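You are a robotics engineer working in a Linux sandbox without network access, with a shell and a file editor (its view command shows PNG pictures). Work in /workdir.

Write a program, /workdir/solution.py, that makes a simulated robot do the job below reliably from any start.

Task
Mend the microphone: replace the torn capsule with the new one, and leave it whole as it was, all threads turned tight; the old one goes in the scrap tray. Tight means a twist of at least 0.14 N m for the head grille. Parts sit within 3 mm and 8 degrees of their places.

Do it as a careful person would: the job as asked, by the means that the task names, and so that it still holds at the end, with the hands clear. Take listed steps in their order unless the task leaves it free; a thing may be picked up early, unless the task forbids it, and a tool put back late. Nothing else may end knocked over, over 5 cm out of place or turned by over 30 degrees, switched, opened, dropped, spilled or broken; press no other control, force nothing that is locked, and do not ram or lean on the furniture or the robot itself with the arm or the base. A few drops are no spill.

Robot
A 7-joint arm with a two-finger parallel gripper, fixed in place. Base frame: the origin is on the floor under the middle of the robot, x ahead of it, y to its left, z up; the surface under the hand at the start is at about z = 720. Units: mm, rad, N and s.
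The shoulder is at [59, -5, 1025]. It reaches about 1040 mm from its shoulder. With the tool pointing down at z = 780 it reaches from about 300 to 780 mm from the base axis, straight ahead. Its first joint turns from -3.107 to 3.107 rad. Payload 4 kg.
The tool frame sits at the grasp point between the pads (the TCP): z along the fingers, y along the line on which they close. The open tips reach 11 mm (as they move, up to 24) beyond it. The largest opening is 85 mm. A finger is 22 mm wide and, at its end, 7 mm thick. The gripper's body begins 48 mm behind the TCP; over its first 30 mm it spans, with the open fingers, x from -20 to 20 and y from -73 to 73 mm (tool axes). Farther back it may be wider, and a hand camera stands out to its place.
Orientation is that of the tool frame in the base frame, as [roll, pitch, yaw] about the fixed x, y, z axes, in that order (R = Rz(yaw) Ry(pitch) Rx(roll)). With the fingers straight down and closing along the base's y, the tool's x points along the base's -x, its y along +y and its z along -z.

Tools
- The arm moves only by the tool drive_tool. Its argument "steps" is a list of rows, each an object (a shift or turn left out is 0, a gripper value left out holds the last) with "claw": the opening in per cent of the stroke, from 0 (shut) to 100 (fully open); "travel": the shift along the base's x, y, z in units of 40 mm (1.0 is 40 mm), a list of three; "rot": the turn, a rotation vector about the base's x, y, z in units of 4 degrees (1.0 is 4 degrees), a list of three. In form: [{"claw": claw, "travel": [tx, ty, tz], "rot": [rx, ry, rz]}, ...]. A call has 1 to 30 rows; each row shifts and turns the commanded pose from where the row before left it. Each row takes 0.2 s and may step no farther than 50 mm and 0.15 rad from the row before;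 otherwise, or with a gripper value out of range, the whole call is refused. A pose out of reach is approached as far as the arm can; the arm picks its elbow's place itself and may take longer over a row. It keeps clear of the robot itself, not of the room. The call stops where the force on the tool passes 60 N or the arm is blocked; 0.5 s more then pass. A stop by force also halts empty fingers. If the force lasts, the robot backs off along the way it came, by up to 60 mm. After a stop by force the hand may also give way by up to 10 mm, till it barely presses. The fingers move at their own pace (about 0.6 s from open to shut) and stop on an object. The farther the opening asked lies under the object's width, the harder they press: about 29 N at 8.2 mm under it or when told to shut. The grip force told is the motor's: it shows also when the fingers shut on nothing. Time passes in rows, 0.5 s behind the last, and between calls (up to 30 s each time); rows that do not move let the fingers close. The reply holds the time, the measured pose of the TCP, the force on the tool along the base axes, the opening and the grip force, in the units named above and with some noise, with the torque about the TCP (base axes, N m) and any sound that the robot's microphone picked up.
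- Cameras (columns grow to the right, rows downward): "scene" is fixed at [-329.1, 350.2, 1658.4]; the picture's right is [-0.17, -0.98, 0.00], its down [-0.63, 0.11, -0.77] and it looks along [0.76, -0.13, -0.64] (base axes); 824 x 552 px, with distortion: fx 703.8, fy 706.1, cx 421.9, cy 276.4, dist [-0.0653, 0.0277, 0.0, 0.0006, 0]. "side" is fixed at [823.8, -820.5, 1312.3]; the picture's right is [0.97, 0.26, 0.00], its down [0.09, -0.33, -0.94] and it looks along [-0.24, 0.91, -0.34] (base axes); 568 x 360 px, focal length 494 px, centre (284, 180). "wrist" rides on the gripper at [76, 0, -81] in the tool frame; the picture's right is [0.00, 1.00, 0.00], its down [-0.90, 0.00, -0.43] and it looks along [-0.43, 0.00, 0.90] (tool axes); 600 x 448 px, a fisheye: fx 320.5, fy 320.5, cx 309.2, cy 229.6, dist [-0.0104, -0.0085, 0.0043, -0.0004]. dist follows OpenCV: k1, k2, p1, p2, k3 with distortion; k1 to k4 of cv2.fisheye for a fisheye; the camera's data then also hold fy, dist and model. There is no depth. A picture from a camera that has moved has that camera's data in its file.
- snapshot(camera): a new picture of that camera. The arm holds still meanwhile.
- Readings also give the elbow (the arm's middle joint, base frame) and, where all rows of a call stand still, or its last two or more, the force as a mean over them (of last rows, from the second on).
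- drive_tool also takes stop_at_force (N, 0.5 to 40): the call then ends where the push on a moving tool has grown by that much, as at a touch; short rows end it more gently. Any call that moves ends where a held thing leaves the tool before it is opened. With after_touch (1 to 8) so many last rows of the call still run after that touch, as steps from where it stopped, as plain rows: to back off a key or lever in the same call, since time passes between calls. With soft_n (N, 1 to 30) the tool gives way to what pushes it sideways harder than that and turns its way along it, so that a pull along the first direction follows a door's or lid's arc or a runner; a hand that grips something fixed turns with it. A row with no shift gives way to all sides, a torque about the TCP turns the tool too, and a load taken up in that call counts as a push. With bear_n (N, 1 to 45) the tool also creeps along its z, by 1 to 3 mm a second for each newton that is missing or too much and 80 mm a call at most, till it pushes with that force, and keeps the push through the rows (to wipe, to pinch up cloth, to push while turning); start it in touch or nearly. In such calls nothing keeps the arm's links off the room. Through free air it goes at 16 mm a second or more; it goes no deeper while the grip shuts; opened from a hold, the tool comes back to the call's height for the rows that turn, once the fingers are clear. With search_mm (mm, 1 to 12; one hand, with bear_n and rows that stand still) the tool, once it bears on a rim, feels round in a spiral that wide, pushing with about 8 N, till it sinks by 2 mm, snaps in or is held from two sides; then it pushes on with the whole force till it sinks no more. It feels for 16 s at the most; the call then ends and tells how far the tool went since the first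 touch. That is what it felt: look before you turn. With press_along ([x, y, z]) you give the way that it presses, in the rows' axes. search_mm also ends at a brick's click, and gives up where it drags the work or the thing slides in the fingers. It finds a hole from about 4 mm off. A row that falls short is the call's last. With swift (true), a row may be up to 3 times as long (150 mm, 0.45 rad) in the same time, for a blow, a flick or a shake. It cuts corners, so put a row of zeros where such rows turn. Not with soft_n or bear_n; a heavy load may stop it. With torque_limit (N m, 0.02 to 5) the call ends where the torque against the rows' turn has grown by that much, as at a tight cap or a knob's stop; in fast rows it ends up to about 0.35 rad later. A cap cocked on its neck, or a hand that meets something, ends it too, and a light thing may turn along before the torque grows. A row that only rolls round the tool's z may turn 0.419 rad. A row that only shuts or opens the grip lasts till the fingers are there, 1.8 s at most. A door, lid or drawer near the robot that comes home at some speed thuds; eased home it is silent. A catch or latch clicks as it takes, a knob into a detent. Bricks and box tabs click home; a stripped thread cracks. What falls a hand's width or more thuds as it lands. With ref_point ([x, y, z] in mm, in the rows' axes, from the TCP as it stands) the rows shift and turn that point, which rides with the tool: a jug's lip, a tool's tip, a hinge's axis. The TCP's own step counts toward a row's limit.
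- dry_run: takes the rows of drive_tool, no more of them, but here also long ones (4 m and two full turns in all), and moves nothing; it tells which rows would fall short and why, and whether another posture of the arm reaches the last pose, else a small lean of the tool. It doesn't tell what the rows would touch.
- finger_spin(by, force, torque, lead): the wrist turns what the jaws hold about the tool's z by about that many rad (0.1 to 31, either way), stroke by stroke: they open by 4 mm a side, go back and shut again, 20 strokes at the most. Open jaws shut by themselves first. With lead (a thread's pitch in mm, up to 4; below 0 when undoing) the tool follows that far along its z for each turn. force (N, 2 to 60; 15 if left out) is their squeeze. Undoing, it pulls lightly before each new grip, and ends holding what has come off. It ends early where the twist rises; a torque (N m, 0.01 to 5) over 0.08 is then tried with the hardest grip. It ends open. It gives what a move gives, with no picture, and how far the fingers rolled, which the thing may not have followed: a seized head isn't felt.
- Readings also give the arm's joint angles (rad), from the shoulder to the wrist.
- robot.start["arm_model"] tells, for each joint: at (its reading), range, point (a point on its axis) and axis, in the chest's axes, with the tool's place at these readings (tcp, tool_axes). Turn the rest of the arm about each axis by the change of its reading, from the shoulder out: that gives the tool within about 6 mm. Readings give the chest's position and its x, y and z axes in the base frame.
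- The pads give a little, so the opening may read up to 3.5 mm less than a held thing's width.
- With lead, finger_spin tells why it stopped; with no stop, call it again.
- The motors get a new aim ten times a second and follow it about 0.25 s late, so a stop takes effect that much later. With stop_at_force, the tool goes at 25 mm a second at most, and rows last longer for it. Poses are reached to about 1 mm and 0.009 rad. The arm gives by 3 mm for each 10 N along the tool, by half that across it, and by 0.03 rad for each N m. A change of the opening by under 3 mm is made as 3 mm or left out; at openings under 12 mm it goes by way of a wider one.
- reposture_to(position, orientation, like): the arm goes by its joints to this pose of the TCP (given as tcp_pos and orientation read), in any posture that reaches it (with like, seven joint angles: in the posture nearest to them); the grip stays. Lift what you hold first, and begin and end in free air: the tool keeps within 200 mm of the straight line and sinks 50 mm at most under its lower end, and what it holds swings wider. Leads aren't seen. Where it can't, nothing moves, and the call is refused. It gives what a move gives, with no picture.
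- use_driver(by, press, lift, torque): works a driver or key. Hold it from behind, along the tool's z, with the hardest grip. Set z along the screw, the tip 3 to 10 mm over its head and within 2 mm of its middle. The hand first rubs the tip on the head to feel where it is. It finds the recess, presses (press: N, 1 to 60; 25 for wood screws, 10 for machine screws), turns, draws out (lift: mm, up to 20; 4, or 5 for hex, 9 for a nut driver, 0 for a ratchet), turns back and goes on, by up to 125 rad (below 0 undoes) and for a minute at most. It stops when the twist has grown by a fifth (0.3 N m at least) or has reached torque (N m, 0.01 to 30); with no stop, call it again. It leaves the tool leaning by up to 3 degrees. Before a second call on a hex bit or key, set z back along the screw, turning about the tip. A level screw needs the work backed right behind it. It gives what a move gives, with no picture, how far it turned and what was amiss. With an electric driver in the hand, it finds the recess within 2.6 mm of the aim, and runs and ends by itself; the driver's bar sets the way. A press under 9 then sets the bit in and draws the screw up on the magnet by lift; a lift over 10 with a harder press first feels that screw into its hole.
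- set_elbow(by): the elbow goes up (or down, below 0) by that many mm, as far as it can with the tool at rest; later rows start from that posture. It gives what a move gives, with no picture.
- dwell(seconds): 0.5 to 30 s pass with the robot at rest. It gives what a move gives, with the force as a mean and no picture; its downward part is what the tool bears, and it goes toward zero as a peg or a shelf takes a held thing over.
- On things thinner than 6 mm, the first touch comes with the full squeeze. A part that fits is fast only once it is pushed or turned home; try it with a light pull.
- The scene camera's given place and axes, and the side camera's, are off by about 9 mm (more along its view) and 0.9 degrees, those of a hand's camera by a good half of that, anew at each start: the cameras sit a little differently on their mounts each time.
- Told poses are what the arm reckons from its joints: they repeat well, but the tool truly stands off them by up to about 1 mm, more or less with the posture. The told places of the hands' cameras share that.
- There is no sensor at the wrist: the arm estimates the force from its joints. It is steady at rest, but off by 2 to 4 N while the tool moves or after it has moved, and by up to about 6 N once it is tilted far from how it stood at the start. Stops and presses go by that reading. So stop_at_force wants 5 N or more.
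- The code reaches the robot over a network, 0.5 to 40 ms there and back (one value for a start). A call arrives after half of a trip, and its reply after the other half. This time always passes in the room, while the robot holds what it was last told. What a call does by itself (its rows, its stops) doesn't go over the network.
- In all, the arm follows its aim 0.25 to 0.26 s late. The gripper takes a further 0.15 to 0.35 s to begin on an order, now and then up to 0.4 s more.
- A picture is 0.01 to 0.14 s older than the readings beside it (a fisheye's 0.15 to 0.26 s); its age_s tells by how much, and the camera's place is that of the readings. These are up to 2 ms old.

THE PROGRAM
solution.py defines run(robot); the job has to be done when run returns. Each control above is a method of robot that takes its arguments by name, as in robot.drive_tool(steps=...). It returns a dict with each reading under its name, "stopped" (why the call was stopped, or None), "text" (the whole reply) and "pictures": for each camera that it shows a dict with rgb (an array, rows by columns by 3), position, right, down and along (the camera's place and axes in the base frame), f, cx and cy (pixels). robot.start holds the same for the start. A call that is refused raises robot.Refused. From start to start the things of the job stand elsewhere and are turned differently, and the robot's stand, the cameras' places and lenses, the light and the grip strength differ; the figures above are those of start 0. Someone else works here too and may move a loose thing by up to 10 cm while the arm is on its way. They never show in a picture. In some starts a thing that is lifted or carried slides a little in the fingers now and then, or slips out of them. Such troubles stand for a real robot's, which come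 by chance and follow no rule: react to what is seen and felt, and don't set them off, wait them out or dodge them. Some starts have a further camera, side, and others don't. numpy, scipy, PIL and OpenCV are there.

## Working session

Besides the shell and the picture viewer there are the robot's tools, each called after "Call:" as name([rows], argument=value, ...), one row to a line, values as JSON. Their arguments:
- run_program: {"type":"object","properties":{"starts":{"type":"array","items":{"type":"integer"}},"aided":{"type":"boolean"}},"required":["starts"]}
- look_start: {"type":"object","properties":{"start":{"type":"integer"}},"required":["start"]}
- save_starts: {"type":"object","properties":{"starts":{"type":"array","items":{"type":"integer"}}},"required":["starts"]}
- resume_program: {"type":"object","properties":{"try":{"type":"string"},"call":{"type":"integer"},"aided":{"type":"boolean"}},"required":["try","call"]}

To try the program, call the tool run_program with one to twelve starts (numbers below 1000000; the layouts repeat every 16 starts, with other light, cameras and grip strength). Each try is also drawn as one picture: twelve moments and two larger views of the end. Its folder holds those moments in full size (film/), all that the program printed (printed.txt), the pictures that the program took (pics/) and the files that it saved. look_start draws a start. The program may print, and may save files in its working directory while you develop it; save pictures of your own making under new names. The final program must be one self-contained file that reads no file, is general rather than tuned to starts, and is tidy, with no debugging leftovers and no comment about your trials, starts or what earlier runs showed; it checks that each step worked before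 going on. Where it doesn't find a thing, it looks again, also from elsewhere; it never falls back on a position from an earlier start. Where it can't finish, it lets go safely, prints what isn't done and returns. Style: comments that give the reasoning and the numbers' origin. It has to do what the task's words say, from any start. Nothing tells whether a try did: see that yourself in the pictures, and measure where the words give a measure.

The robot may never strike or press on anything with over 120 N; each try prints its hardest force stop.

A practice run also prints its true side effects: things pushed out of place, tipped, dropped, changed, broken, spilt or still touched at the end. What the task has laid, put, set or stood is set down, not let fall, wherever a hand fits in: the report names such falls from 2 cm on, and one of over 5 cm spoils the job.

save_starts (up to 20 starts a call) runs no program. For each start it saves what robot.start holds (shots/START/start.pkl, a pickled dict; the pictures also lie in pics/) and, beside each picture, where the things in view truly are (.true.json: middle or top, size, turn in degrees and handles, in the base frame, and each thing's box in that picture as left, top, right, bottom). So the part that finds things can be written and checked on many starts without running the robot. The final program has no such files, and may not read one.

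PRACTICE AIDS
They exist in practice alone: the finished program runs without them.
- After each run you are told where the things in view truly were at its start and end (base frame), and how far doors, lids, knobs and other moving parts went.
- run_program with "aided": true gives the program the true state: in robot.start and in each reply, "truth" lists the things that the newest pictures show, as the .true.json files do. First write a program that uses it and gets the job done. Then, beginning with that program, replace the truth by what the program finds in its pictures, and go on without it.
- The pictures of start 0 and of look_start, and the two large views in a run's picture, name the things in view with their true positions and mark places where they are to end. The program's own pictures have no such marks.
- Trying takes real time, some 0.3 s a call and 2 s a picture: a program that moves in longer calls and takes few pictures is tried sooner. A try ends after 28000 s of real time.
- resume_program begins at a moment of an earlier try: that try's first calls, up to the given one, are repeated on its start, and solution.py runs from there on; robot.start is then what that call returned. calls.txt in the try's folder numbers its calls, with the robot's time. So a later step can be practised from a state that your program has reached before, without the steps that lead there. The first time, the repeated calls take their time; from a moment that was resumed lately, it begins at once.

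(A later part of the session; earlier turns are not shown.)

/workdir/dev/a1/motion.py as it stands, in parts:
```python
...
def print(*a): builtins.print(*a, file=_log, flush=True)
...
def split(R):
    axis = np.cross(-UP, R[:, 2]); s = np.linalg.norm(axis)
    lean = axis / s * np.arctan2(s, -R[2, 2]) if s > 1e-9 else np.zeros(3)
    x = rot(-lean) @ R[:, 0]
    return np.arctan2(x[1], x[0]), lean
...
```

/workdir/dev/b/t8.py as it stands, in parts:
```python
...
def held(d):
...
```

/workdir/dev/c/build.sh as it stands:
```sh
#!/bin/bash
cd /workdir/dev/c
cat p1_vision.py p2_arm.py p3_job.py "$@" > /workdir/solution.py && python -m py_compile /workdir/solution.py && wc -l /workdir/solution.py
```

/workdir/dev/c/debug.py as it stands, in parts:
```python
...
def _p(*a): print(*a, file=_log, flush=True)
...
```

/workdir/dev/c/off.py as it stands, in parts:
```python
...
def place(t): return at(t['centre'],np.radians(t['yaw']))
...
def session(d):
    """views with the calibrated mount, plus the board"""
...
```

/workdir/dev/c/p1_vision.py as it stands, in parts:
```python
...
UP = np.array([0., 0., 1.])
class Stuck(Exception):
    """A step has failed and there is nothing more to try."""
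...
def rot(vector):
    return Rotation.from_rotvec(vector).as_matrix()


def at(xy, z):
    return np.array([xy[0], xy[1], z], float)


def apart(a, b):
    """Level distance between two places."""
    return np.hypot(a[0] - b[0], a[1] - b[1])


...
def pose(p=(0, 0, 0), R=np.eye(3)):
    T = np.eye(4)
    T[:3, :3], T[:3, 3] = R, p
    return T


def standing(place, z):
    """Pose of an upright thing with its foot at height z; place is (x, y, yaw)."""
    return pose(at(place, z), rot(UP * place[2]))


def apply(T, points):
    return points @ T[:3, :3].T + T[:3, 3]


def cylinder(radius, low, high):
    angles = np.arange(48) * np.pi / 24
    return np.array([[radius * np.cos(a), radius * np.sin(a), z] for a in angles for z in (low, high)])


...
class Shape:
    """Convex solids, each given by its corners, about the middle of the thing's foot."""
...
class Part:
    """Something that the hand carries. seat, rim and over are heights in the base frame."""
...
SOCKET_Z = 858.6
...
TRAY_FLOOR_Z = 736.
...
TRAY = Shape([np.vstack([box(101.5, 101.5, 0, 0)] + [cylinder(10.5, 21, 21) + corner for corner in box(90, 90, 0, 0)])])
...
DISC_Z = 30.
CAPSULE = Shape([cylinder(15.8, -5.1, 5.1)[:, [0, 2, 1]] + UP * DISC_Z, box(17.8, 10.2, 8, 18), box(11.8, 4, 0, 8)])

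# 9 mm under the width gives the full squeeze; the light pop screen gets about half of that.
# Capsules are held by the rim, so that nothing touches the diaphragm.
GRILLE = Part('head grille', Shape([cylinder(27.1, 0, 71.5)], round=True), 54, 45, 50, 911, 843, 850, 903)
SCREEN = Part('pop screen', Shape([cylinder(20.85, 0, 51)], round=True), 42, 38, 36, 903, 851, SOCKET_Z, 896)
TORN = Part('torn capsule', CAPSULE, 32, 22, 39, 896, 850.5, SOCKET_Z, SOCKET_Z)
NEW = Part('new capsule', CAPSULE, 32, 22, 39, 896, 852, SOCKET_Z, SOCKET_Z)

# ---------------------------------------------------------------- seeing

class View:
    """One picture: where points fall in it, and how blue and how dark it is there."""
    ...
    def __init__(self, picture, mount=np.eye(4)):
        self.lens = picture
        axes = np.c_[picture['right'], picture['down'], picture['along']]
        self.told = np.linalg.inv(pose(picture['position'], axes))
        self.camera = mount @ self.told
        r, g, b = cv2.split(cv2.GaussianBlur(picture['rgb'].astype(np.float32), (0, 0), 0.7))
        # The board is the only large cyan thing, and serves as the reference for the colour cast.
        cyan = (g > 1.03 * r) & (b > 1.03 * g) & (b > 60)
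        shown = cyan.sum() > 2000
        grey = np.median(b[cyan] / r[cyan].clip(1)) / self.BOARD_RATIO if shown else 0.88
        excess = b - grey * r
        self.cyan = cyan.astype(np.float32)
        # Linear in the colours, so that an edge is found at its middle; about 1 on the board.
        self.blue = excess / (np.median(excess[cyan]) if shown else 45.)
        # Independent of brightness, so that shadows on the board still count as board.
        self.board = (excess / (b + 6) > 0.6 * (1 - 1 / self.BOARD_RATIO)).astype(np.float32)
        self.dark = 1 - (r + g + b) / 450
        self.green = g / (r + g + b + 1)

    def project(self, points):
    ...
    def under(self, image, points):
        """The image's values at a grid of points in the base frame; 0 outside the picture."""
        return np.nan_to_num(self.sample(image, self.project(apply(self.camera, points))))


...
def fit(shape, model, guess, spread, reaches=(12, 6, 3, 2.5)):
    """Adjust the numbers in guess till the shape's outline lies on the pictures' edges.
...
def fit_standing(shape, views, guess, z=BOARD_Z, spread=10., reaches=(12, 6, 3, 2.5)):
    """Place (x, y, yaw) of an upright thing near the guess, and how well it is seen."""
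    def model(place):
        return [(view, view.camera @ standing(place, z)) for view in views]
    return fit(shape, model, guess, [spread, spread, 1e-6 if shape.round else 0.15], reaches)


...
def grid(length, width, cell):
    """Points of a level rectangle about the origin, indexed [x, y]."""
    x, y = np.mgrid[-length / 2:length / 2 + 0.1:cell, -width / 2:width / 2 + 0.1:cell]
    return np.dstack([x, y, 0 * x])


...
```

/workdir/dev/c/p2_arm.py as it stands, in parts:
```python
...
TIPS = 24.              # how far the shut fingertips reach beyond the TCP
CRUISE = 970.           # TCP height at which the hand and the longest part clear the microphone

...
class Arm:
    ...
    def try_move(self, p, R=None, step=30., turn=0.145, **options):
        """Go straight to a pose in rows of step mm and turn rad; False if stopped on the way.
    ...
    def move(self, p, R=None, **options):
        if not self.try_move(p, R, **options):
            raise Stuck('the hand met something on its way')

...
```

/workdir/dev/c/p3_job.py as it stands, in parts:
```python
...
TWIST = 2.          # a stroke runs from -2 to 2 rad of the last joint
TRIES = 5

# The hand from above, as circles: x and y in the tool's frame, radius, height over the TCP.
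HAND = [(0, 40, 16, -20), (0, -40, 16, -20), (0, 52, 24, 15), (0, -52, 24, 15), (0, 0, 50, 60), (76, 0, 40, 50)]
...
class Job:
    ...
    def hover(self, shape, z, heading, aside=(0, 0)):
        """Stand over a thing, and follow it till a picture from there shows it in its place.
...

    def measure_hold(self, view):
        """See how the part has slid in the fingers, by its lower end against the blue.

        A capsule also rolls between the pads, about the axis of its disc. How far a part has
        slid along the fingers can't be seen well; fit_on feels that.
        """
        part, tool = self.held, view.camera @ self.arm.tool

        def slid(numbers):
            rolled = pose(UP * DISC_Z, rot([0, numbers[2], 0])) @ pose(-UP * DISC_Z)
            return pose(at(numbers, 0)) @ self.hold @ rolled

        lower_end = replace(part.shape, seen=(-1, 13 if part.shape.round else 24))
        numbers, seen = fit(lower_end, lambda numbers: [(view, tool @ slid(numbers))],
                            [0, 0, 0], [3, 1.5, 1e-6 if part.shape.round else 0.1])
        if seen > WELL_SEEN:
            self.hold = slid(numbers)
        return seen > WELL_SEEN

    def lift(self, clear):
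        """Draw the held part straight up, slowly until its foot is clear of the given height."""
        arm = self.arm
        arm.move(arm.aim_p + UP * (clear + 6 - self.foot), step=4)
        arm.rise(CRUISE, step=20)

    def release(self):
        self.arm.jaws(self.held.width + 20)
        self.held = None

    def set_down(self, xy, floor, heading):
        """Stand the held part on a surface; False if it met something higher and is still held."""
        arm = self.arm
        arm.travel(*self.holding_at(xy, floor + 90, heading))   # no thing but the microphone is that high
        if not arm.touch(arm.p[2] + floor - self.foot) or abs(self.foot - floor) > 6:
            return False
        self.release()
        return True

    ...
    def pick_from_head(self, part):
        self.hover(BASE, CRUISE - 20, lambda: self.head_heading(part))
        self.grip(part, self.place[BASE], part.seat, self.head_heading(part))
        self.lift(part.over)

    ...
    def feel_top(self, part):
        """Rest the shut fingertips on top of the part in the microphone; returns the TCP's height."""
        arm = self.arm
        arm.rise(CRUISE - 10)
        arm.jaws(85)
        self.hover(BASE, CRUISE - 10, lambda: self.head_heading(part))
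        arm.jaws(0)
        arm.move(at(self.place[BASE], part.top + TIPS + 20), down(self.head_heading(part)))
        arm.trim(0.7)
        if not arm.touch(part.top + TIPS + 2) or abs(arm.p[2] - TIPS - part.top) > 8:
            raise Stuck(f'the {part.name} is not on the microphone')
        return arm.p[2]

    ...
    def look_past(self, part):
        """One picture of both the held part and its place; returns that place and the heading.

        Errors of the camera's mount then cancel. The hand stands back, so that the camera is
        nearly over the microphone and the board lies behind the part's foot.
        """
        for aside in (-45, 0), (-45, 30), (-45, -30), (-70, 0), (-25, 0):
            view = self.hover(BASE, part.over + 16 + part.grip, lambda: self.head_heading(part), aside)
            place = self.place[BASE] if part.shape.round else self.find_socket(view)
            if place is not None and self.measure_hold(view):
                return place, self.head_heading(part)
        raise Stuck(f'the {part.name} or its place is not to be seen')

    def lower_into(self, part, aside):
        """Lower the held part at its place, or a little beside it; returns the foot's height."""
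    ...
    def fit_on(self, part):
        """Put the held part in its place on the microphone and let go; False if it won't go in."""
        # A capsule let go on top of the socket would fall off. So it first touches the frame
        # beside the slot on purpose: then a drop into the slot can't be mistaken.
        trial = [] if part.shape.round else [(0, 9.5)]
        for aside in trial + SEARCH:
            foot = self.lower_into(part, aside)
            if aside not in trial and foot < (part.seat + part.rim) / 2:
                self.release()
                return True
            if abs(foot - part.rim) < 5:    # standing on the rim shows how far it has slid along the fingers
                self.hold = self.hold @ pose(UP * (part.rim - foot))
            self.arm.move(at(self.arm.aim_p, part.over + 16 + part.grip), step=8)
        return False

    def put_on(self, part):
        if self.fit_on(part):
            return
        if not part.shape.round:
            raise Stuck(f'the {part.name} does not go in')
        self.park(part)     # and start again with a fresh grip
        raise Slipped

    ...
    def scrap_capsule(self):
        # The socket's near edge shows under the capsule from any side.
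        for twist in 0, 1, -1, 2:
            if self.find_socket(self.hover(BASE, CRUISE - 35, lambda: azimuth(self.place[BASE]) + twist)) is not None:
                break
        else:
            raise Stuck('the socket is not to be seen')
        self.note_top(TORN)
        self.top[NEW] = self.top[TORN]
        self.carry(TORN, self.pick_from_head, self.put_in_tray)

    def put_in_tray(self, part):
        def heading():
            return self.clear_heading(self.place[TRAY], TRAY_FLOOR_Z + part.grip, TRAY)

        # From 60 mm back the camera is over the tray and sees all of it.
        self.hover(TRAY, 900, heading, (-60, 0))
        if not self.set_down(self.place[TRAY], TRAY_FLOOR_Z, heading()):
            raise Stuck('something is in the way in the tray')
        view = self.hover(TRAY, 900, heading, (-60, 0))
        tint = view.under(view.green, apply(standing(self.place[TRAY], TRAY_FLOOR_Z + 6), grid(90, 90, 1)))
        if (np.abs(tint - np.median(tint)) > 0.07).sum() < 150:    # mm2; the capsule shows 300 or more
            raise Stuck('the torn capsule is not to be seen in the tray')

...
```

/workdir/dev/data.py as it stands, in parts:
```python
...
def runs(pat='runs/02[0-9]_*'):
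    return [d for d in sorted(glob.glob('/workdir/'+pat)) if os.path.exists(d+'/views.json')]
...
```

```bash
cd /workdir/dev/c; python - <<'E'
s=open('p1_vision.py').read()
s=s.replace("""GRILLE = Part('head grille', Shape([cylinder(27.1, 0, 71.5)], round=True), 54""","""GRILLE = Part('head grille', Shape([cylinder(27.1, 0, 71.5)], round=True, blur=1.), 54""")
s=s.replace("CAPSULE, 32, 22, 39,","CAPSULE, 32, 22, 36,")
s=s.replace("""        r, g, b = cv2.split(cv2.GaussianBlur(picture['rgb'].astype(np.float32), (0, 0), 0.7))
""","""        self.rgb = cv2.GaussianBlur(picture['rgb'].astype(np.float32), (0, 0), 0.7)
        r, g, b = cv2.split(self.rgb)
""").replace("""        self.green = g / (r + g + b + 1)
""","")
s+='''

def fit_held(view, tool, hold, shape):
    """Pose of a held part in the tool's frame, by its lower end against the blue, and how well it is seen.

    It may have slid from hold by as much as the pads are long. A capsule, held by the rim of
    its disc, may also have rolled and tipped about the disc's middle.
    """
    lower_end = replace(shape, seen=(-1, 13 if shape.round else 24))
    turn, rolls = (1e-6, [0]) if shape.round else (0.1, [0, -0.18, 0.18])

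    def slid(numbers):
        return pose(numbers[:3]) @ hold @ pose(UP * DISC_Z, rot(at(numbers[3:], 0))) @ pose(-UP * DISC_Z)

    def fitted(guess, along):
        return fit(lower_end, lambda numbers: [(view, view.camera @ tool @ slid(numbers))], guess, [3, 1.5, along, turn, turn])

    numbers, seen = max((fitted([0, 0, z, 0, roll], 6) for z in (0, 7, 14) for roll in rolls), key=lambda result: result[1])
    if abs(numbers[2]) < 2.5:   # the picture is no surer than that; the grip or the last touch is
        numbers, seen = fitted(numbers * [1, 1, 0, 1, 1], 1e-6)
    return slid(numbers), seen


def in_tray(view, tray):
    """Area, in mm2, of what stands out from the tray's smoothly shaded floor."""
    floor = view.under(view.rgb, apply(standing(tray, TRAY_FLOOR_Z + 6), grid(90, 90, 1)))
    return (np.linalg.norm(floor - cv2.medianBlur(floor.astype(np.uint8), 61), axis=2) > 0.2 * np.linalg.norm(floor, axis=2)).sum()
'''
open('p1_vision.py','w').write(s)
E
cat > w8.py <<'E'
from off import *
def H(g): return np.linalg.inv(pose([0,0,g],np.diag([1.,-1,-1])))@standing([0,0,-np.pi/2],0)
for d in runs('runs/02[67]_*'):
    V,b=session(d); o=[]
    for k,v in enumerate(V):
        if 'look_past' in v['tag']:
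            nm,part,g,h=('new',NEW,38.7,23) if v['gap']<35 else ('screen',SCREEN,35.7,26.5) if v['gap']<48 else ('grille',GRILLE,49.7,36.5)
            t=v['T'].get(nm)
            if not t: continue
            tz=v['p'][2]-t['centre'][2]+h-g; t0=time.time()
            hold,s=fit_held(v['w'],v['tool'],H(g),part.shape)
            r=Rotation.from_matrix(H(g)[:3,:3].T@hold[:3,:3]).as_rotvec(degrees=True)
            o.append('\n   %s dz %.1f tilt %d: %s %s %.2f'%(nm,tz,t['tilt'],hold[:3,3]-[0,0,g],r[:2].round(),s)) if abs(tz)>1.5 or t['tilt']>2 or abs(hold[2,3]-g)>1 or s<.7 else None
        if 'put_in_tray' in v['tag']:
            p,s=fit_standing(TRAY,[v['w']],place(v['T']['tray'])); o.append('tray %.2f %d'%(s,in_tray(v['w'],p)))
    print(d[-7:],*o)
print(time.time()-t0)
E
python w8.py
```

```text
_start2 tray 0.96 0 tray 0.97 591 
   new dz -0.8 tilt 8: [-3.6   3.73 -0.24] [-5. -6.] 0.97 
   new dz -0.7 tilt 8: [-3.72  3.66 -0.25] [-5. -6.] 0.94 
   grille dz 1.0 tilt 0: [ 2.06  0.44 -5.02] [0. 0.] 1.00
start10 tray 0.97 0 tray 0.97 619 
   screen dz 0.3 tilt 1: [ 1.65  0.53 -2.65] [ 0. -0.] 1.00 
   grille dz 0.0 tilt 0: [ 1.32 -0.05 -5.1 ] [-0.  0.] 1.00
start18 tray 0.96 0 tray 0.98 595
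start21 tray 1.00 0 tray 0.99 637 
   new dz 12.0 tilt 12: [ 0.05 -5.72 11.1 ] [ 0. 12.] 0.97 
   new dz 11.7 tilt 12: [-0.4  -5.29 11.94] [ 1. 12.] 0.97 
   new dz 11.9 tilt 12: [ 0.31 -5.38  9.69] [ 1. 12.] 0.97 
   new dz 12.0 tilt 12: [-0.23 -5.04 11.43] [ 0. 12.] 0.97 
   new dz 14.7 tilt 11: [ 0.28 -5.11 13.39] [ 0. 11.] 1.00 
   new dz 13.8 tilt 12: [-3.1  -4.88 13.16] [-5. 11.] 0.94 
   new dz 14.7 tilt 12: [-3.47 -4.72 14.34] [-5. 10.] 1.00 
   new dz 14.7 tilt 12: [-3.77 -4.78 14.26] [-5. 11.] 1.00 
   new dz 14.5 tilt 12: [-2.47 -4.94 12.01] [-5. 11.] 0.97 
   new dz 14.0 tilt 12: [-2.92 -4.96 13.  ] [-5. 11.] 0.97
start25 tray 0.97 0 tray 0.96 597 
   screen dz 0.2 tilt 1: [ 0.99  1.1  -2.63] [ 0. -0.] 1.00 
   grille dz 0.0 tilt 0: [ 2.29  0.54 -5.68] [-0.  0.] 1.00
start29 tray 1.00 0 tray 1.00 634 
   grille dz 0.8 tilt 0: [ 1.63 -0.01 -4.79] [-0.  0.] 1.00
start30 tray 0.99 0 tray 0.98 589 
   screen dz 1.6 tilt 0: [-0.02  0.49  0.  ] [ 0. -0.] 1.00 
   grille dz 0.6 tilt 0: [ 1.19  0.96 -4.87] [-0.  0.] 1.00
start31 tray 0.97 0 tray 0.98 593 
   grille dz 0.2 tilt 0: [ 1.73  0.44 -4.63] [-0.  0.] 1.00
start32 tray 0.96 0 tray 0.96 618 
   screen dz 0.3 tilt 0: [ 2.06 -0.34 -2.7 ] [0. 0.] 0.96 
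   grille dz 0.9 tilt 0: [ 1.21 -0.71 -5.65] [0. 0.] 1.00
start33 tray 0.99 0 tray 0.98 646 
   grille dz -0.1 tilt 0: [ 1.87 -0.73 -5.59] [-0.  0.] 1.00
start34 tray 0.97 0 tray 0.95 621 
   new dz 0.9 tilt 11: [-3.6  -5.43 -0.55] [-5. 10.] 0.97 
   new dz 0.8 tilt 11: [-3.55 -5.35 -0.55] [-5. 10.] 0.91 
   new dz 5.8 tilt 12: [-3.12 -5.89  3.37] [-4. 11.] 0.91 
   screen dz -0.5 tilt 0: [ 0.94 -0.45 -3.07] [0. 0.] 0.96 
   grille dz 2.4 tilt 1: [ 3.71  0.46 -3.39] [-0. -0.] 1.00
start35 tray 0.96 0 tray 0.94 612 
   new dz 0.1 tilt 2: [-1.25  0.41  2.54] [0. 2.] 0.94 
   grille dz -0.1 tilt 0: [ 1.52  0.68 -6.17] [-0. -0.] 1.00
start36 tray 0.97 0 tray 0.97 594
0.9093024730682373
```

```bash
cd /workdir/dev/c; cat > w8.py <<'E'
from off import *
from dataclasses import replace
def H(g): return np.linalg.inv(pose([0,0,g],np.diag([1.,-1,-1])))@standing([0,0,-np.pi/2],0)
D={'screen':[],'grille':[]}
for d in runs('runs/02[67]_*'):
    V,b=session(d)
    for k,v in enumerate(V):
        if 'look_past' in v['tag'] and v['gap']>35:
            nm,g,h=('screen',35.7,26.5) if v['gap']<48 else ('grille',49.7,36.5)
            t=v['T'].get(nm)
            if t: D[nm].append((v,g,v['p'][2]-t['centre'][2]+h-g))
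for nm,rs in (('screen',(20.85,21.0,21.15,21.3)),('grille',(27.1,27.5,27.8,28.1))):
  for r in rs:
    for top in (.1,13):
        sh=Shape([cylinder(r,0,50)],round=True,seen=(-1,top)); A=[]
        for v,g,tz in D[nm]:
            f=lambda a: fit(sh,lambda n:[(v['w'],v['w'].camera@v['tool']@pose(n)@H(g))],[0,0,0],[3,1.5,a])
            n,s=f(6); m,s2=f(1e-6); A.append([n[2]-tz,s,m[0]-.55*tz,s2])
        A=np.array(A); print(nm,r,top,'dz,s,x|z,s',A.mean(0),A.std(0))
E
python w8.py
```

```text
screen 20.85 0.1 dz,s,x|z,s [-2.61  1.   -0.28  1.  ] [0.4  0.   0.71 0.01]
screen 20.85 13 dz,s,x|z,s [-2.83  0.98 -0.25  0.96] [0.36 0.01 0.71 0.04]
screen 21.0 0.1 dz,s,x|z,s [-1.88  1.   -0.46  1.  ] [0.33 0.   0.71 0.  ]
screen 21.0 13 dz,s,x|z,s [-2.03  0.98 -0.44  0.99] [0.36 0.02 0.71 0.02]
screen 21.15 0.1 dz,s,x|z,s [-1.14  1.   -0.63  1.  ] [0.39 0.   0.71 0.  ]
screen 21.15 13 dz,s,x|z,s [-1.26  0.98 -0.62  0.99] [0.37 0.02 0.71 0.02]
screen 21.3 0.1 dz,s,x|z,s [-0.42  1.   -0.81  1.  ] [0.39 0.   0.71 0.  ]
screen 21.3 13 dz,s,x|z,s [-0.41  0.98 -0.81  0.98] [0.38 0.02 0.71 0.02]
grille 27.1 0.1 dz,s,x|z,s [-4.08  1.   -0.21  0.95] [0.55 0.   0.64 0.04]
grille 27.1 13 dz,s,x|z,s [-5.49  1.   -0.19  0.77] [0.45 0.01 0.64 0.05]
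grille 27.5 0.1 dz,s,x|z,s [-2.45  1.   -0.65  0.99] [0.56 0.01 0.64 0.01]
grille 27.5 13 dz,s,x|z,s [-3.75  1.   -0.63  0.87] [0.45 0.01 0.64 0.05]
grille 27.8 0.1 dz,s,x|z,s [-1.25  1.   -0.99  1.  ] [0.56 0.01 0.64 0.01]
grille 27.8 13 dz,s,x|z,s [-2.41  1.   -0.98  0.97] [0.41 0.01 0.63 0.02]
grille 28.1 0.1 dz,s,x|z,s [-0.    1.   -1.34  1.  ] [0.57 0.01 0.64 0.01]
grille 28.1 13 dz,s,x|z,s [-1.04  1.   -1.33  0.99] [0.36 0.01 0.64 0.01]
```

```bash
cd /workdir/dev/c; python - <<'E'
s=open('p1_vision.py').read()
s=s.replace("cylinder(27.1, 0, 71.5)], round=True, blur=1.)","cylinder(27.5, 0, 71.5)], round=True, blur=1.2)").replace("cylinder(20.85, 0, 51)","cylinder(21, 0, 51)")
s=s.replace("seen=(-1, 13 if shape.round else 24)","seen=(-1, 0.1 if shape.round else 24)")
s=s.replace("    if abs(numbers[2]) < 2.5:   #","    if numbers[2] < 2.5:    #")
open('p1_vision.py','w').write(s)
s=open('p2_arm.py').read()
s=s.replace("CRUISE = 970.           # TCP height at which the hand and the longest part clear the microphone","CRUISE = 980.           # TCP height at which the longest part clears the microphone, even if it has slid")
open('p2_arm.py','w').write(s)
s=open('p3_job.py').read()
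a=s.index("    def measure_hold(self, view):"); b=s.index("    def lift(self, clear):")
s=s[:a]+'''    def measure_hold(self, view):
        """See how the part has slid in the fingers; False if this picture doesn't show it well."""
        hold, seen = fit_held(view, self.arm.tool, self.hold, self.held.shape)
        if seen > 0.75:     # a good fit has 0.9 and more; one with the wrong roll stays under 0.7
            self.hold = hold
        return seen > 0.75

'''+s[b:]
s=s.replace("or abs(self.foot - floor) > 6:","or not -6 < self.foot - floor < SLIDE:")
s=s.replace("TRIES = 5\n","TRIES = 5\nSLIDE = 20.         # how far a part can slide along the pads and still be held\n")
s=s.replace("part.over + 16 + part.grip","part.over + SLIDE + 4 + part.grip")
s=s.replace("CRUISE - 20","CRUISE - 30").replace("CRUISE - 10","CRUISE - 20").replace("CRUISE - 35","CRUISE - 45")
a=s.index("        view = self.hover(TRAY, 900, heading, (-60, 0))"); b=s.index("            raise Stuck('the torn capsule is not to be seen in the tray')")
s=s[:a]+'''        if in_tray(self.hover(TRAY, 900, heading, (-60, 0)), self.place[TRAY]) < 200:  # it covers 320 at least
'''+s[b:]
open('p3_job.py','w').write(s)
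E
grep -n "CRUISE" p3_job.py; cat > w10.py <<'E'
from off import *
rng=np.random.default_rng(0)
for nm,sh in (('grille',GRILLE.shape),('screen',SCREEN.shape)):
  T=[];F=[];E=[]
  for d in runs('runs/02[67]_*'):
    V,b=session(d)
    for k,v in enumerate(V):
        t=v['T'].get(nm)
        if v['tag'].startswith('hover<hover_parked'):
            if t and apart(t['centre'],v['p'])<15:
                p,s=fit_standing(sh,[v['w']],at(t['centre'],0)); T.append(s)
                for _ in range(6):
                    a=rng.uniform(0,7); g=at(t['centre'],0)+rng.uniform(10,60)*np.array([np.cos(a),np.sin(a),0])
                    p,s=fit_standing(sh,[v['w']],g)
                    if apart(p,t['centre'])>4: F.append(s)
            else: F.append(fit_standing(sh,[v['w']],at(v['p'],0))[1])
  print(nm,'low true',np.percentile(T,[0,50]),'false',np.percentile(F,[90,99,100]))
E
python w10.py; grep -h "fit base" ../../runs/027*/log.txt | awk '{print $NF}' | sort -n | uniq -c | head -30 | tr '\n' ' '
```

```text
208:        arm.rise(CRUISE, step=20)
250:        self.hover(BASE, CRUISE - 30, lambda: self.head_heading(part))
266:                self.arm.rise(CRUISE)
277:        arm.rise(CRUISE - 20)
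279:        self.hover(BASE, CRUISE - 20, lambda: self.head_heading(part))
290:        self.arm.rise(CRUISE - 30)
300:        self.arm.rise(CRUISE)
372:        self.hover(BASE, CRUISE - 30, lambda: azimuth(self.place[BASE]) - TWIST)
418:            if self.find_socket(self.hover(BASE, CRUISE - 45, lambda: azimuth(self.place[BASE]) + twist)) is not None:
462:            self.arm.rise(CRUISE)
grille low true [0.5  0.59] false [0.21 0.32 0.34]
screen low true [0.95 1.  ] false [0.18 0.22 0.23]
      5 0.01       6 0.02       1 0.03       2 0.04       3 0.05       2 0.06       1 0.07       1 0.08       1 0.09       2 0.10       5 0.76      31 0.77       9 0.78       1 0.81      17 0.82      34 0.83      11 0.84      19 0.85      13 0.86       6 0.87       5 0.88       2 0.91       3 0.92       2 0.93       2 0.94       1 0.96       3 0.97       2 0.99      22 1.00 
```

```bash
cd /workdir/dev/c; cat > w10.py <<'E'
from off import *
rng=np.random.default_rng(0)
D=[]
for d in runs('runs/02[67]_*'):
    V,b=session(d)
    for k,v in enumerate(V):
        t=v['T'].get('grille')
        if v['tag'].startswith('hover<hover_parked') and t and apart(t['centre'],v['p'])<15: D.append((v['w'],at(t['centre'],0)))
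for h,r,top in((0,27,71.5),(10,26.8,71.5),(20,26.8,71.5),(10,26.8,72.5),(0,26.8,72.5),(0,26.6,72.5),(0,27,70.5)):
    sh=Shape([np.vstack([cylinder(27.5,0,h),cylinder(r,top,top)])],round=True,blur=1.2)
    print(h,r,top,np.percentile([fit_standing(sh,[w],g)[1] for w,g in D],[0,10,50]))
E
python w10.py
```

```text
0 27 71.5 [0.6  0.63 0.69]
10 26.8 71.5 [0.58 0.62 0.7 ]
20 26.8 71.5 [0.61 0.62 0.7 ]
10 26.8 72.5 [0.56 0.57 0.66]
0 26.8 72.5 [0.54 0.58 0.65]
0 26.6 72.5 [0.57 0.58 0.65]
0 27 70.5 [0.6  0.62 0.69]
```

```bash
cd /workdir/dev/c; python - <<'E'
s=open('p1_vision.py').read()
s=s.replace("""GRILLE = Part('head grille', Shape([cylinder(27.5, 0, 71.5)], round=True, blur=1.2), 54""","""GRILLE = Part('head grille', MESH, 54""")
s=s.replace("""# 9 mm under the width""","""# The grille narrows a little from its collar up, and its bright wires mirror the blue.
MESH = Shape([np.vstack([cylinder(27.5, 0, 0), cylinder(27, 71.5, 71.5)])], round=True, blur=1.2)

# 9 mm under the width""")
open('p1_vision.py','w').write(s)
E
cat > probe.py <<'E'
_fit_on = Job.fit_on
def fit_on(self, part):
    up = lambda: self.arm.move(at(self.arm.aim_p, part.over + 24 + part.grip), step=8)
    ds = (1.5, 2.5, 3.5) if part.shape.round else (0.8, 1.4, 2.0)
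    if not part.shape.round:
        foot = self.lower_into(part, (0, 9.5)); up()
        _p('   PROBE trial', foot)
    for ax in (0, 1):
        for sg in (1, -1):
            for d in ds:
                a = [0, 0]; a[ax] = sg * d
                foot = self.lower_into(part, tuple(a)); up()
                _p('   PROBE', part.name[0], a, '%.1f' % foot)
                if foot > (part.seat + part.rim) / 2: break
    return _fit_on(self, part)
Job.fit_on = fit_on
E
./build.sh debug.py probe.py
```

```text
1090 /workdir/solution.py
```

Call:
run_program(starts=[29,30,32,33,36,18], aided=true)

```text
start 29: the program ran to its end; ended at 1165 s after 675 calls; force stops 0; side effects: none; picture: runs/028_start29/film.png
truly, at the start (base frame, mm): capsule middle [759.0, 108.0, 761.0], turned -45.0 degrees; head grille middle [674.0, 236.0, 875.0], turned -45.0 degrees; scrap tray top [575.0, 398.0, 736.0], turned -45.0 degrees; announcer microphone middle [674.0, 236.0, 795.0], turned -45.0 degrees; blue work board middle [653.0, 214.0, 733.0], turned -45.0 degrees
truly, at the end (base frame, mm): capsule middle [673.0, 236.0, 873.0], turned -46.0 degrees; head grille middle [673.0, 236.0, 875.0], turned -108.0 degrees; torn capsule middle [575.0, 398.0, 759.0], turned -52.0 degrees; scrap tray top [575.0, 398.0, 736.0], turned -45.0 degrees; announcer microphone middle [673.0, 236.0, 795.0], turned -45.0 degrees; blue work board middle [652.0, 215.0, 733.0], turned -45.0 degrees; scrap tray middle [575.0, 398.0, 743.0], turned -45.0 degrees; microphone leaflet middle [856.0, 468.0, 853.0], turned -42.0 degrees
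The microphone is mended.

start 30: the program ran to its end; ended at 1131 s after 645 calls; force stops 0; side effects: none; picture: runs/028_start30/film.png
truly, at the start (base frame, mm): capsule middle [723.0, 144.0, 761.0], turned -45.0 degrees; head grille middle [638.0, 271.0, 875.0], turned -45.0 degrees; scrap tray top [539.0, 434.0, 736.0], turned -45.0 degrees
truly, at the end (base frame, mm): capsule middle [638.0, 270.0, 873.0], turned -45.0 degrees; head grille middle [638.0, 270.0, 875.0], turned -108.0 degrees; torn capsule middle [540.0, 433.0, 759.0], turned -47.0 degrees; scrap tray top [540.0, 434.0, 736.0], turned -45.0 degrees; announcer microphone middle [638.0, 270.0, 795.0], turned -44.0 degrees; blue work board middle [617.0, 249.0, 733.0], turned -45.0 degrees; scrap tray middle [540.0, 434.0, 743.0], turned -45.0 degrees; microphone leaflet middle [894.0, 457.0, 853.0], turned -48.0 degrees
The microphone is mended.

start 32: the program ran to its end; ended at 1097 s after 615 calls; force stops 0; side effects: none; picture: runs/028_start32/film.png
truly, at the start (base frame, mm): capsule middle [653.0, 73.0, 761.0], turned -45.0 degrees; head grille middle [568.0, 200.0, 875.0], turned -45.0 degrees; scrap tray top [469.0, 363.0, 736.0], turned -45.0 degrees; announcer microphone middle [568.0, 200.0, 795.0], turned -45.0 degrees; blue work board middle [547.0, 179.0, 733.0], turned -45.0 degrees
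truly, at the end (base frame, mm): capsule middle [556.0, 197.0, 873.0], turned -45.0 degrees; head grille middle [556.0, 197.0, 875.0], turned -103.0 degrees; torn capsule middle [467.0, 364.0, 759.0], turned -49.0 degrees; scrap tray top [469.0, 364.0, 736.0], turned -45.0 degrees; announcer microphone middle [556.0, 197.0, 795.0], turned -45.0 degrees; blue work board middle [547.0, 180.0, 733.0], turned -45.0 degrees; scrap tray middle [469.0, 364.0, 743.0], turned -45.0 degrees; microphone leaflet middle [721.0, 433.0, 853.0], turned -38.0 degrees
The microphone is mended.

start 33: the program ran to its end; ended at 1140 s after 661 calls; force stops 0; side effects: none; picture: runs/028_start33/film.png
truly, at the start (base frame, mm): capsule middle [617.0, 108.0, 761.0], turned -45.0 degrees; head grille middle [532.0, 236.0, 875.0], turned -45.0 degrees; scrap tray top [433.0, 398.0, 736.0], turned -45.0 degrees; announcer microphone middle [532.0, 236.0, 795.0], turned -45.0 degrees; blue work board middle [511.0, 214.0, 733.0], turned -45.0 degrees
truly, at the end (base frame, mm): capsule middle [533.0, 237.0, 873.0], turned -47.0 degrees; head grille middle [533.0, 237.0, 875.0], turned -114.0 degrees; torn capsule middle [434.0, 398.0, 759.0], turned -42.0 degrees; scrap tray top [434.0, 399.0, 736.0], turned -45.0 degrees; announcer microphone middle [533.0, 237.0, 795.0], turned -47.0 degrees; blue work board middle [512.0, 215.0, 733.0], turned -45.0 degrees; scrap tray middle [434.0, 399.0, 743.0], turned -45.0 degrees; microphone leaflet middle [781.0, 439.0, 853.0], turned -60.0 degrees
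The microphone is mended.

start 36: the program ran to its end; ended at 1123 s after 629 calls; force stops 0; side effects: none; picture: runs/028_start36/film.png
truly, at the start (base frame, mm): capsule middle [759.0, -33.0, 761.0], turned -45.0 degrees; head grille middle [674.0, 94.0, 875.0], turned -45.0 degrees; scrap tray top [575.0, 257.0, 736.0], turned -45.0 degrees; announcer microphone middle [674.0, 94.0, 795.0], turned -45.0 degrees
truly, at the end (base frame, mm): capsule middle [672.0, 95.0, 873.0], turned -45.0 degrees; head grille middle [672.0, 95.0, 875.0], turned -101.0 degrees; torn capsule middle [576.0, 257.0, 759.0], turned -63.0 degrees; scrap tray top [575.0, 257.0, 736.0], turned -45.0 degrees; announcer microphone middle [672.0, 95.0, 795.0], turned -45.0 degrees; blue work board middle [653.0, 73.0, 733.0], turned -45.0 degrees; scrap tray middle [575.0, 257.0, 743.0], turned -45.0 degrees; microphone leaflet middle [951.0, 239.0, 853.0], turned -52.0 degrees
The microphone is mended.

start 18: the program ran to its end; ended at 356 s after 185 calls; force stops 0; side effects: mic capsule is still touched; picture: runs/028_start18/film.png
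truly, at the start (base frame, mm): capsule middle [794.0, 73.0, 761.0], turned -45.0 degrees; head grille middle [709.0, 200.0, 875.0], turned -45.0 degrees; scrap tray top [610.0, 363.0, 736.0], turned -45.0 degrees
truly, at the end (base frame, mm): capsule middle [696.0, 197.0, 874.0], turned -44.0 degrees; pop screen middle [687.0, 59.0, 758.0], turned -120.0 degrees; head grille middle [553.0, 194.0, 768.0], turned -77.0 degrees; torn capsule middle [610.0, 362.0, 759.0], turned -56.0 degrees; scrap tray top [610.0, 363.0, 736.0], turned -45.0 degrees; announcer microphone middle [696.0, 197.0, 795.0], turned -45.0 degrees; blue work board middle [688.0, 179.0, 733.0], turned -45.0 degrees; scrap tray middle [610.0, 363.0, 743.0], turned -45.0 degrees; microphone leaflet middle [950.0, 311.0, 853.0], turned -45.0 degrees; red synthesiser plug middle [1029.0, -52.0, 727.0], turned -45.0 degrees
Stopped: the hand met something on its way. Not done: fit the new capsule; put the pop screen back; screw the head grille on tight.
The hand could not stand clear: the hand met something on its way.
```

```bash
cd /workdir/runs; for d in 028_*; do echo $d $(grep PROBE $d/log.txt | sed 's/   PROBE //; s/, /,/; s/\] 8/]:/; s/ \[/[/' ); done; tail -32 028_start18/log.txt | grep -v "fit \|pic" | cut -c1-200
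```

```text
028_start18 trial 857.364981970167
028_start29 trial 857.304044043698 n[0.8,0]:51.3 n[1.4,0]:57.5 n[-0.8,0]:51.5 n[-1.4,0]:51.3 n[-2.0,0]:57.4 n[0,0.8]:51.6 n[0,1.4]:57.3 n[0,-0.8]:55.4 p[1.5,0]:51.9 p[2.5,0]:51.9 p[3.5,0]:54.1 p[-1.5,0]:51.4 p[-2.5,0]:51.1 p[-3.5,0]:55.0 p[0,1.5]:50.8 p[0,2.5]:53.9 p[0,3.5]:54.1 p[0,-1.5]:49.4 p[0,-2.5]:54.3 p[0,-3.5]:54.1 h[1.5,0]:42.5 h[2.5,0]:48.9 h[-1.5,0]:42.5 h[-2.5,0]:42.7 h[-3.5,0]:43.8 h[0,1.5]:42.7 h[0,2.5]:42.7 h[0,3.5]:50.0 h[0,-1.5]:42.7 h[0,-2.5]:49.6
028_start30 trial 857.1837120146711 n[0.8,0]:57.3 n[-0.8,0]:51.1 n[-1.4,0]:57.2 n[0,0.8]:51.2 n[0,1.4]:51.1 n[0,2.0]:57.3 n[0,-0.8]:56.7 p[1.5,0]:51.3 p[2.5,0]:55.0 p[-1.5,0]:51.5 p[-2.5,0]:51.5 p[-3.5,0]:53.9 p[0,1.5]:51.4 p[0,2.5]:55.0 p[0,-1.5]:54.3 p[0,-2.5]:54.4 p[0,-3.5]:54.4 h[1.5,0]:42.6 h[2.5,0]:49.2 h[-1.5,0]:42.7 h[-2.5,0]:44.1 h[-3.5,0]:49.9 h[0,1.5]:42.8 h[0,2.5]:42.8 h[0,3.5]:50.3 h[0,-1.5]:43.2 h[0,-2.5]:43.1 h[0,-3.5]:48.7
028_start32 trial 857.502049891485 n[0.8,0]:55.7 n[-0.8,0]:51.6 n[-1.4,0]:51.2 n[-2.0,0]:51.5 n[0,0.8]:56.1 n[0,-0.8]:50.5 n[0,-1.4]:56.6 p[1.5,0]:50.3 p[2.5,0]:54.4 p[3.5,0]:54.4 p[-1.5,0]:51.6 p[-2.5,0]:55.3 p[0,1.5]:51.6 p[0,2.5]:53.7 p[0,3.5]:54.2 p[0,-1.5]:54.1 p[0,-2.5]:55.1 h[1.5,0]:46.7 h[-1.5,0]:42.5 h[-2.5,0]:42.6 h[-3.5,0]:42.8 h[0,1.5]:49.9 h[0,-1.5]:42.7 h[0,-2.5]:42.4 h[0,-3.5]:42.7
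028_start33 trial 857.2045666331879 n[0.8,0]:57.3 n[-0.8,0]:56.9 n[0,0.8]:51.1 n[0,1.4]:56.8 n[0,-0.8]:51.1 n[0,-1.4]:57.4 p[1.5,0]:54.1 p[2.5,0]:54.6 p[3.5,0]:54.8 p[-1.5,0]:52.2 p[-2.5,0]:56.8 p[0,1.5]:52.2 p[0,2.5]:52.0 p[0,3.5]:46.7 p[0,-1.5]:51.4 p[0,-2.5]:51.4 p[0,-3.5]:51.3 h[1.5,0]:43.2 h[2.5,0]:49.8 h[-1.5,0]:43.4 h[-2.5,0]:44.2 h[-3.5,0]:50.6 h[0,1.5]:43.4 h[0,2.5]:43.7 h[0,3.5]:43.4 h[0,-1.5]:43.7 h[0,-2.5]:44.0 h[0,-3.5]:51.5
028_start36 trial 857.6116163935811 n[0.8,0]:51.4 n[1.4,0]:57.3 n[-0.8,0]:51.4 n[-1.4,0]:51.3 n[-2.0,0]:57.3 n[0,0.8]:51.3 n[0,1.4]:57.5 n[0,-0.8]:51.2 n[0,-1.4]:56.8 p[1.5,0]:54.9 p[-1.5,0]:51.3 p[-2.5,0]:51.5 p[-3.5,0]:55.0 p[0,1.5]:55.0 p[0,-1.5]:53.6 p[0,-2.5]:51.5 p[0,-3.5]:54.8 h[1.5,0]:42.6 h[2.5,0]:49.5 h[-1.5,0]:42.7 h[-2.5,0]:42.7 h[-3.5,0]:44.2 h[0,1.5]:44.0 h[0,2.5]:49.0 h[0,-1.5]:42.7 h[0,-2.5]:44.6 h[0,-3.5]:44.6
 170 t334 trim<lower_into<fit_on [702.4, 207.5, 900.2] h0.79 F [-0.8 -0.8  1.1] Mz -0.1 g 31.6 q3 0.03   
 171 t335 trim<lower_into<fit_on [702.4, 207.5, 900.0] h0.79 F [-0.8 -0.8  1. ] Mz -0.1 g 31.6 q3 0.03   
 172 t336 sink<touch<lower_into [702.4, 207.9, 896.0] h0.79 F [-0.1 -1.7  0.2] Mz -0.06 g 31.6 q3 0.03 {'stop_at_force': 9}  
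 173 t338 touch<lower_into<fit_on [702.8, 208.0, 893.8] h0.79 F [-0.2 -0.6  1.1] Mz 0.14 g 31.6 q3 0.03 {'stop_at_force': 7} STOP in row 6: the force on the tool changed by as much a 
   > lower_into new capsule (0, 9.5) foot 857.4 hold [-3.55  0.09 36.26]
 174 t339 <lambda><fit_on<put_on [702.6, 207.8, 918.4] h0.79 F [ 0.5 -2.6 -0.6] Mz -0.21 g 31.6 q3 0.03   
   PROBE trial 857.364981970167
 175 t341 rise<travel<hover [702.5, 208.1, 979.8] h0.79 F [-1.  -1.9  1. ] Mz -0.04 g 31.6 q3 0.03   
 176 t342 travel<hover<look_past [677.4, 169.5, 980.2] h0.79 F [-0.2 -1.2 -0.1] Mz 0.05 g 31.6 q3 0.04   
 177 t344 travel<hover<look_past [677.4, 169.4, 918.1] h0.79 F [-0.2 -1.  -0. ] Mz -0.12 g 31.6 q3 0.04   
 179 t347 lower_into<fit_on<put_on [709.4, 202.4, 906.8] h0.79 F [-2.5 -1.6  1. ] Mz -0.05 g 31.6 q3 0.02   
 180 t348 trim<lower_into<fit_on [709.8, 202.0, 907.0] h0.79 F [-2.8 -1.6  1.3] Mz -0.05 g 31.6 q3 0.02   
 181 t349 lower_into<fit_on<put_on [709.8, 202.0, 900.2] h0.79 F [-1.  -3.   0.2] Mz -0.09 g 31.6 q3 0.02 {'stop_at_force': 9}  
 182 t350 sink<touch<lower_into [710.1, 201.9, 896.4] h0.79 F [-1.8 -2.4  0.5] Mz -0.06 g 31.6 q3 0.02 {'stop_at_force': 9}  
 183 t352 touch<lower_into<fit_on [709.7, 201.2, 886.6] h0.79 F [ 1.7 -2.1 -7.3] Mz -0.03 g 31.6 q3 0.02 {'stop_at_force': 7} STOP in row 7: the force on the tool changed by as much a 
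   > lower_into new capsule (0.8, 0) foot 850.1 hold [-3.82  0.21 36.26]
 184 t354 <lambda><fit_on<put_on [709.0, 201.3, 887.2] h0.79 F [  3.3  -1.4 -12.7] Mz -0.07 g 31.6 q3 0.02  STOP in row 6: the arm was blocked; the commanded pose is 
   > free_spot [-194.75  -94.75]
 185 t356 rise<travel<set_down [697.6, 198.3, 887.8] h0.79 F [  4.1   0.5 -11.1] Mz -0.23 g 31.6 q3 0.02  STOP in row 6: the arm was blocked; the commanded pose is 
```

```bash
cd /workdir/runs; grep -B9 -A1 "PROBE p \[0, 3.5\] 846" 028_start33/log.txt | grep -v "fit \|pic" | cut -c1-190;  grep "fit base\|PROBE" 028_start32/log.txt | awk '/fit base/{s=$0; n=split($0,a,/[][ ]+/); x=a[4]; y=a[5]; if ((x-px)^2+(y-py)^2>1.5) print prev, "->", x, y; px=x; py=y} /PROBE/{prev=$0}' | head -20
```

```text
 388 t658 lower_into<fit_on<put_on [532.6, 240.0, 900.7] h1.41 F [ 1.8 -2.6 -0.1] Mz -0.07 g 42.0 q3 -0.31 {'stop_at_force': 9}  
 389 t659 trim<lower_into<fit_on [532.4, 239.7, 900.3] h1.41 F [ 3.7 -4.7 -1.4] Mz 0.05 g 42.0 q3 -0.31   
 390 t660 trim<lower_into<fit_on [532.3, 239.5, 899.7] h1.41 F [ 4.6 -5.7  0.3] Mz -0.02 g 42.0 q3 -0.31   
 391 t662 trim<lower_into<fit_on [532.3, 239.6, 899.5] h1.41 F [ 5.6 -7.9  1.1] Mz -0.09 g 42.0 q3 -0.31   
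 392 t663 trim<lower_into<fit_on [532.2, 239.8, 899.4] h1.41 F [ 7.1 -9.3 -0.7] Mz -0.01 g 42.0 q3 -0.31   
 393 t664 sink<touch<lower_into [532.4, 239.9, 897.7] h1.41 F [ 5.  -9.5  4.1] Mz 0.01 g 42.0 q3 -0.31 {'stop_at_force': 9}  
 394 t667 touch<lower_into<fit_on [533.7, 240.2, 883.0] h1.41 F [ 6.1 -7.8  9.3] Mz -0.08 g 42.0 q3 -0.31 {'stop_at_force': 7} STOP in row 11: the force on the tool changed by as much  
   > lower_into pop screen (0, 3.5) foot 846.7 hold [-2.36 -0.09 36.3 ]
 395 t670 <lambda><fit_on<put_on [533.6, 240.9, 956.7] h1.41 F [-0.3 -1.6 -2.2] Mz 0.0 g 42.0 q3 -0.33   
   PROBE p [0, 3.5] 846.7
 396 t671 rise<travel<hover [533.3, 240.6, 980.2] h1.41 F [-0.3 -1.8 -1.7] Mz -0.03 g 42.0 q3 -0.33   
 -> 567.82 202.07
 -> 457.93 367.9
 -> 878.09 110.29
 -> 567.95 201.71
   PROBE h [-1.5, 0] 842.5 -> 565.7 202.61
   PROBE h [-2.5, 0] 842.6 -> 562.82 201.83
   PROBE h [-3.5, 0] 842.8 -> 558.37 201.3
   PROBE h [0, -3.5] 842.7 -> 556.3 198.12
```

```bash
cd /workdir/dev/c; python - <<'E'
s=open('p1_vision.py').read()
s=s.replace("""# The grille narrows a little from its collar up, and its bright wires mirror the blue.
MESH = Shape([np.vstack([cylinder(27.5, 0, 0), cylinder(27, 71.5, 71.5)])], round=True, blur=1.2)
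""","""# The edges of the two round parts are rounded off, so their outlines begin above the foot.
# The grille narrows a little from its collar up, and its bright wires mirror the blue.
MESH = Shape([np.vstack([cylinder(27.5, 1.6, 1.6), cylinder(27, 71.5, 71.5)])], round=True, blur=1.2)
FOAM = Shape([cylinder(21, 1, 51)], round=True)
""")
a=s.index("GRILLE = Part("); b=s.index("\n\n# ---------------------------------------------------------------- seeing")
s=s[:a]+"""GRILLE = Part('head grille', MESH, 54, 45, 50, 911, 842.8, 849.5, 903)
SCREEN = Part('pop screen', FOAM, 42, 38, 36, 903, 851.3, 854.5, 896)
TORN = Part('torn capsule', CAPSULE, 32, 22, 36, 896, 850.5, 858, SOCKET_Z)
NEW = Part('new capsule', CAPSULE, 32, 22, 36, 896, 852, 858, SOCKET_Z)
"""+s[b:]
s=s.replace("seen=(-1, 0.1 if shape.round else 24)","seen=(-1, 2 if shape.round else 24)")
s=s.replace("    if numbers[2] < 2.5:    # the picture is no surer than that; the grip or the last touch is","    # A shorter slide than this is within the picture's doubt; the grip or the last touch knows better.\n    if numbers[2] < (1 if shape.round else 2.5):")
open('p1_vision.py','w').write(s)
s=open('p3_job.py').read()
a=s.index("            if aside not in trial and foot <"); b=s.index("    def put_on(self, part):")
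s=s[:a]+'''            went_in = aside not in trial and foot < part.seat + 0.4 * (part.rim - part.seat)
            # One that doesn't come up again has already snapped in.
            if went_in or not self.arm.try_move(self.arm.aim_p + UP * (part.over + SLIDE - foot), step=5, stop_at_force=10):
                self.release()
                return True
            if abs(foot - part.rim) < 5:    # standing on the rim has shown how far it has slid along the fingers
                self.hold = self.hold @ pose(UP * (part.rim - foot))
        return False

'''+s[b:]
open('p3_job.py','w').write(s)
E
./build.sh debug.py; python w10.py | head -1
```

```text
1078 /workdir/solution.py
0 27 71.5 [0.6  0.63 0.69]
```

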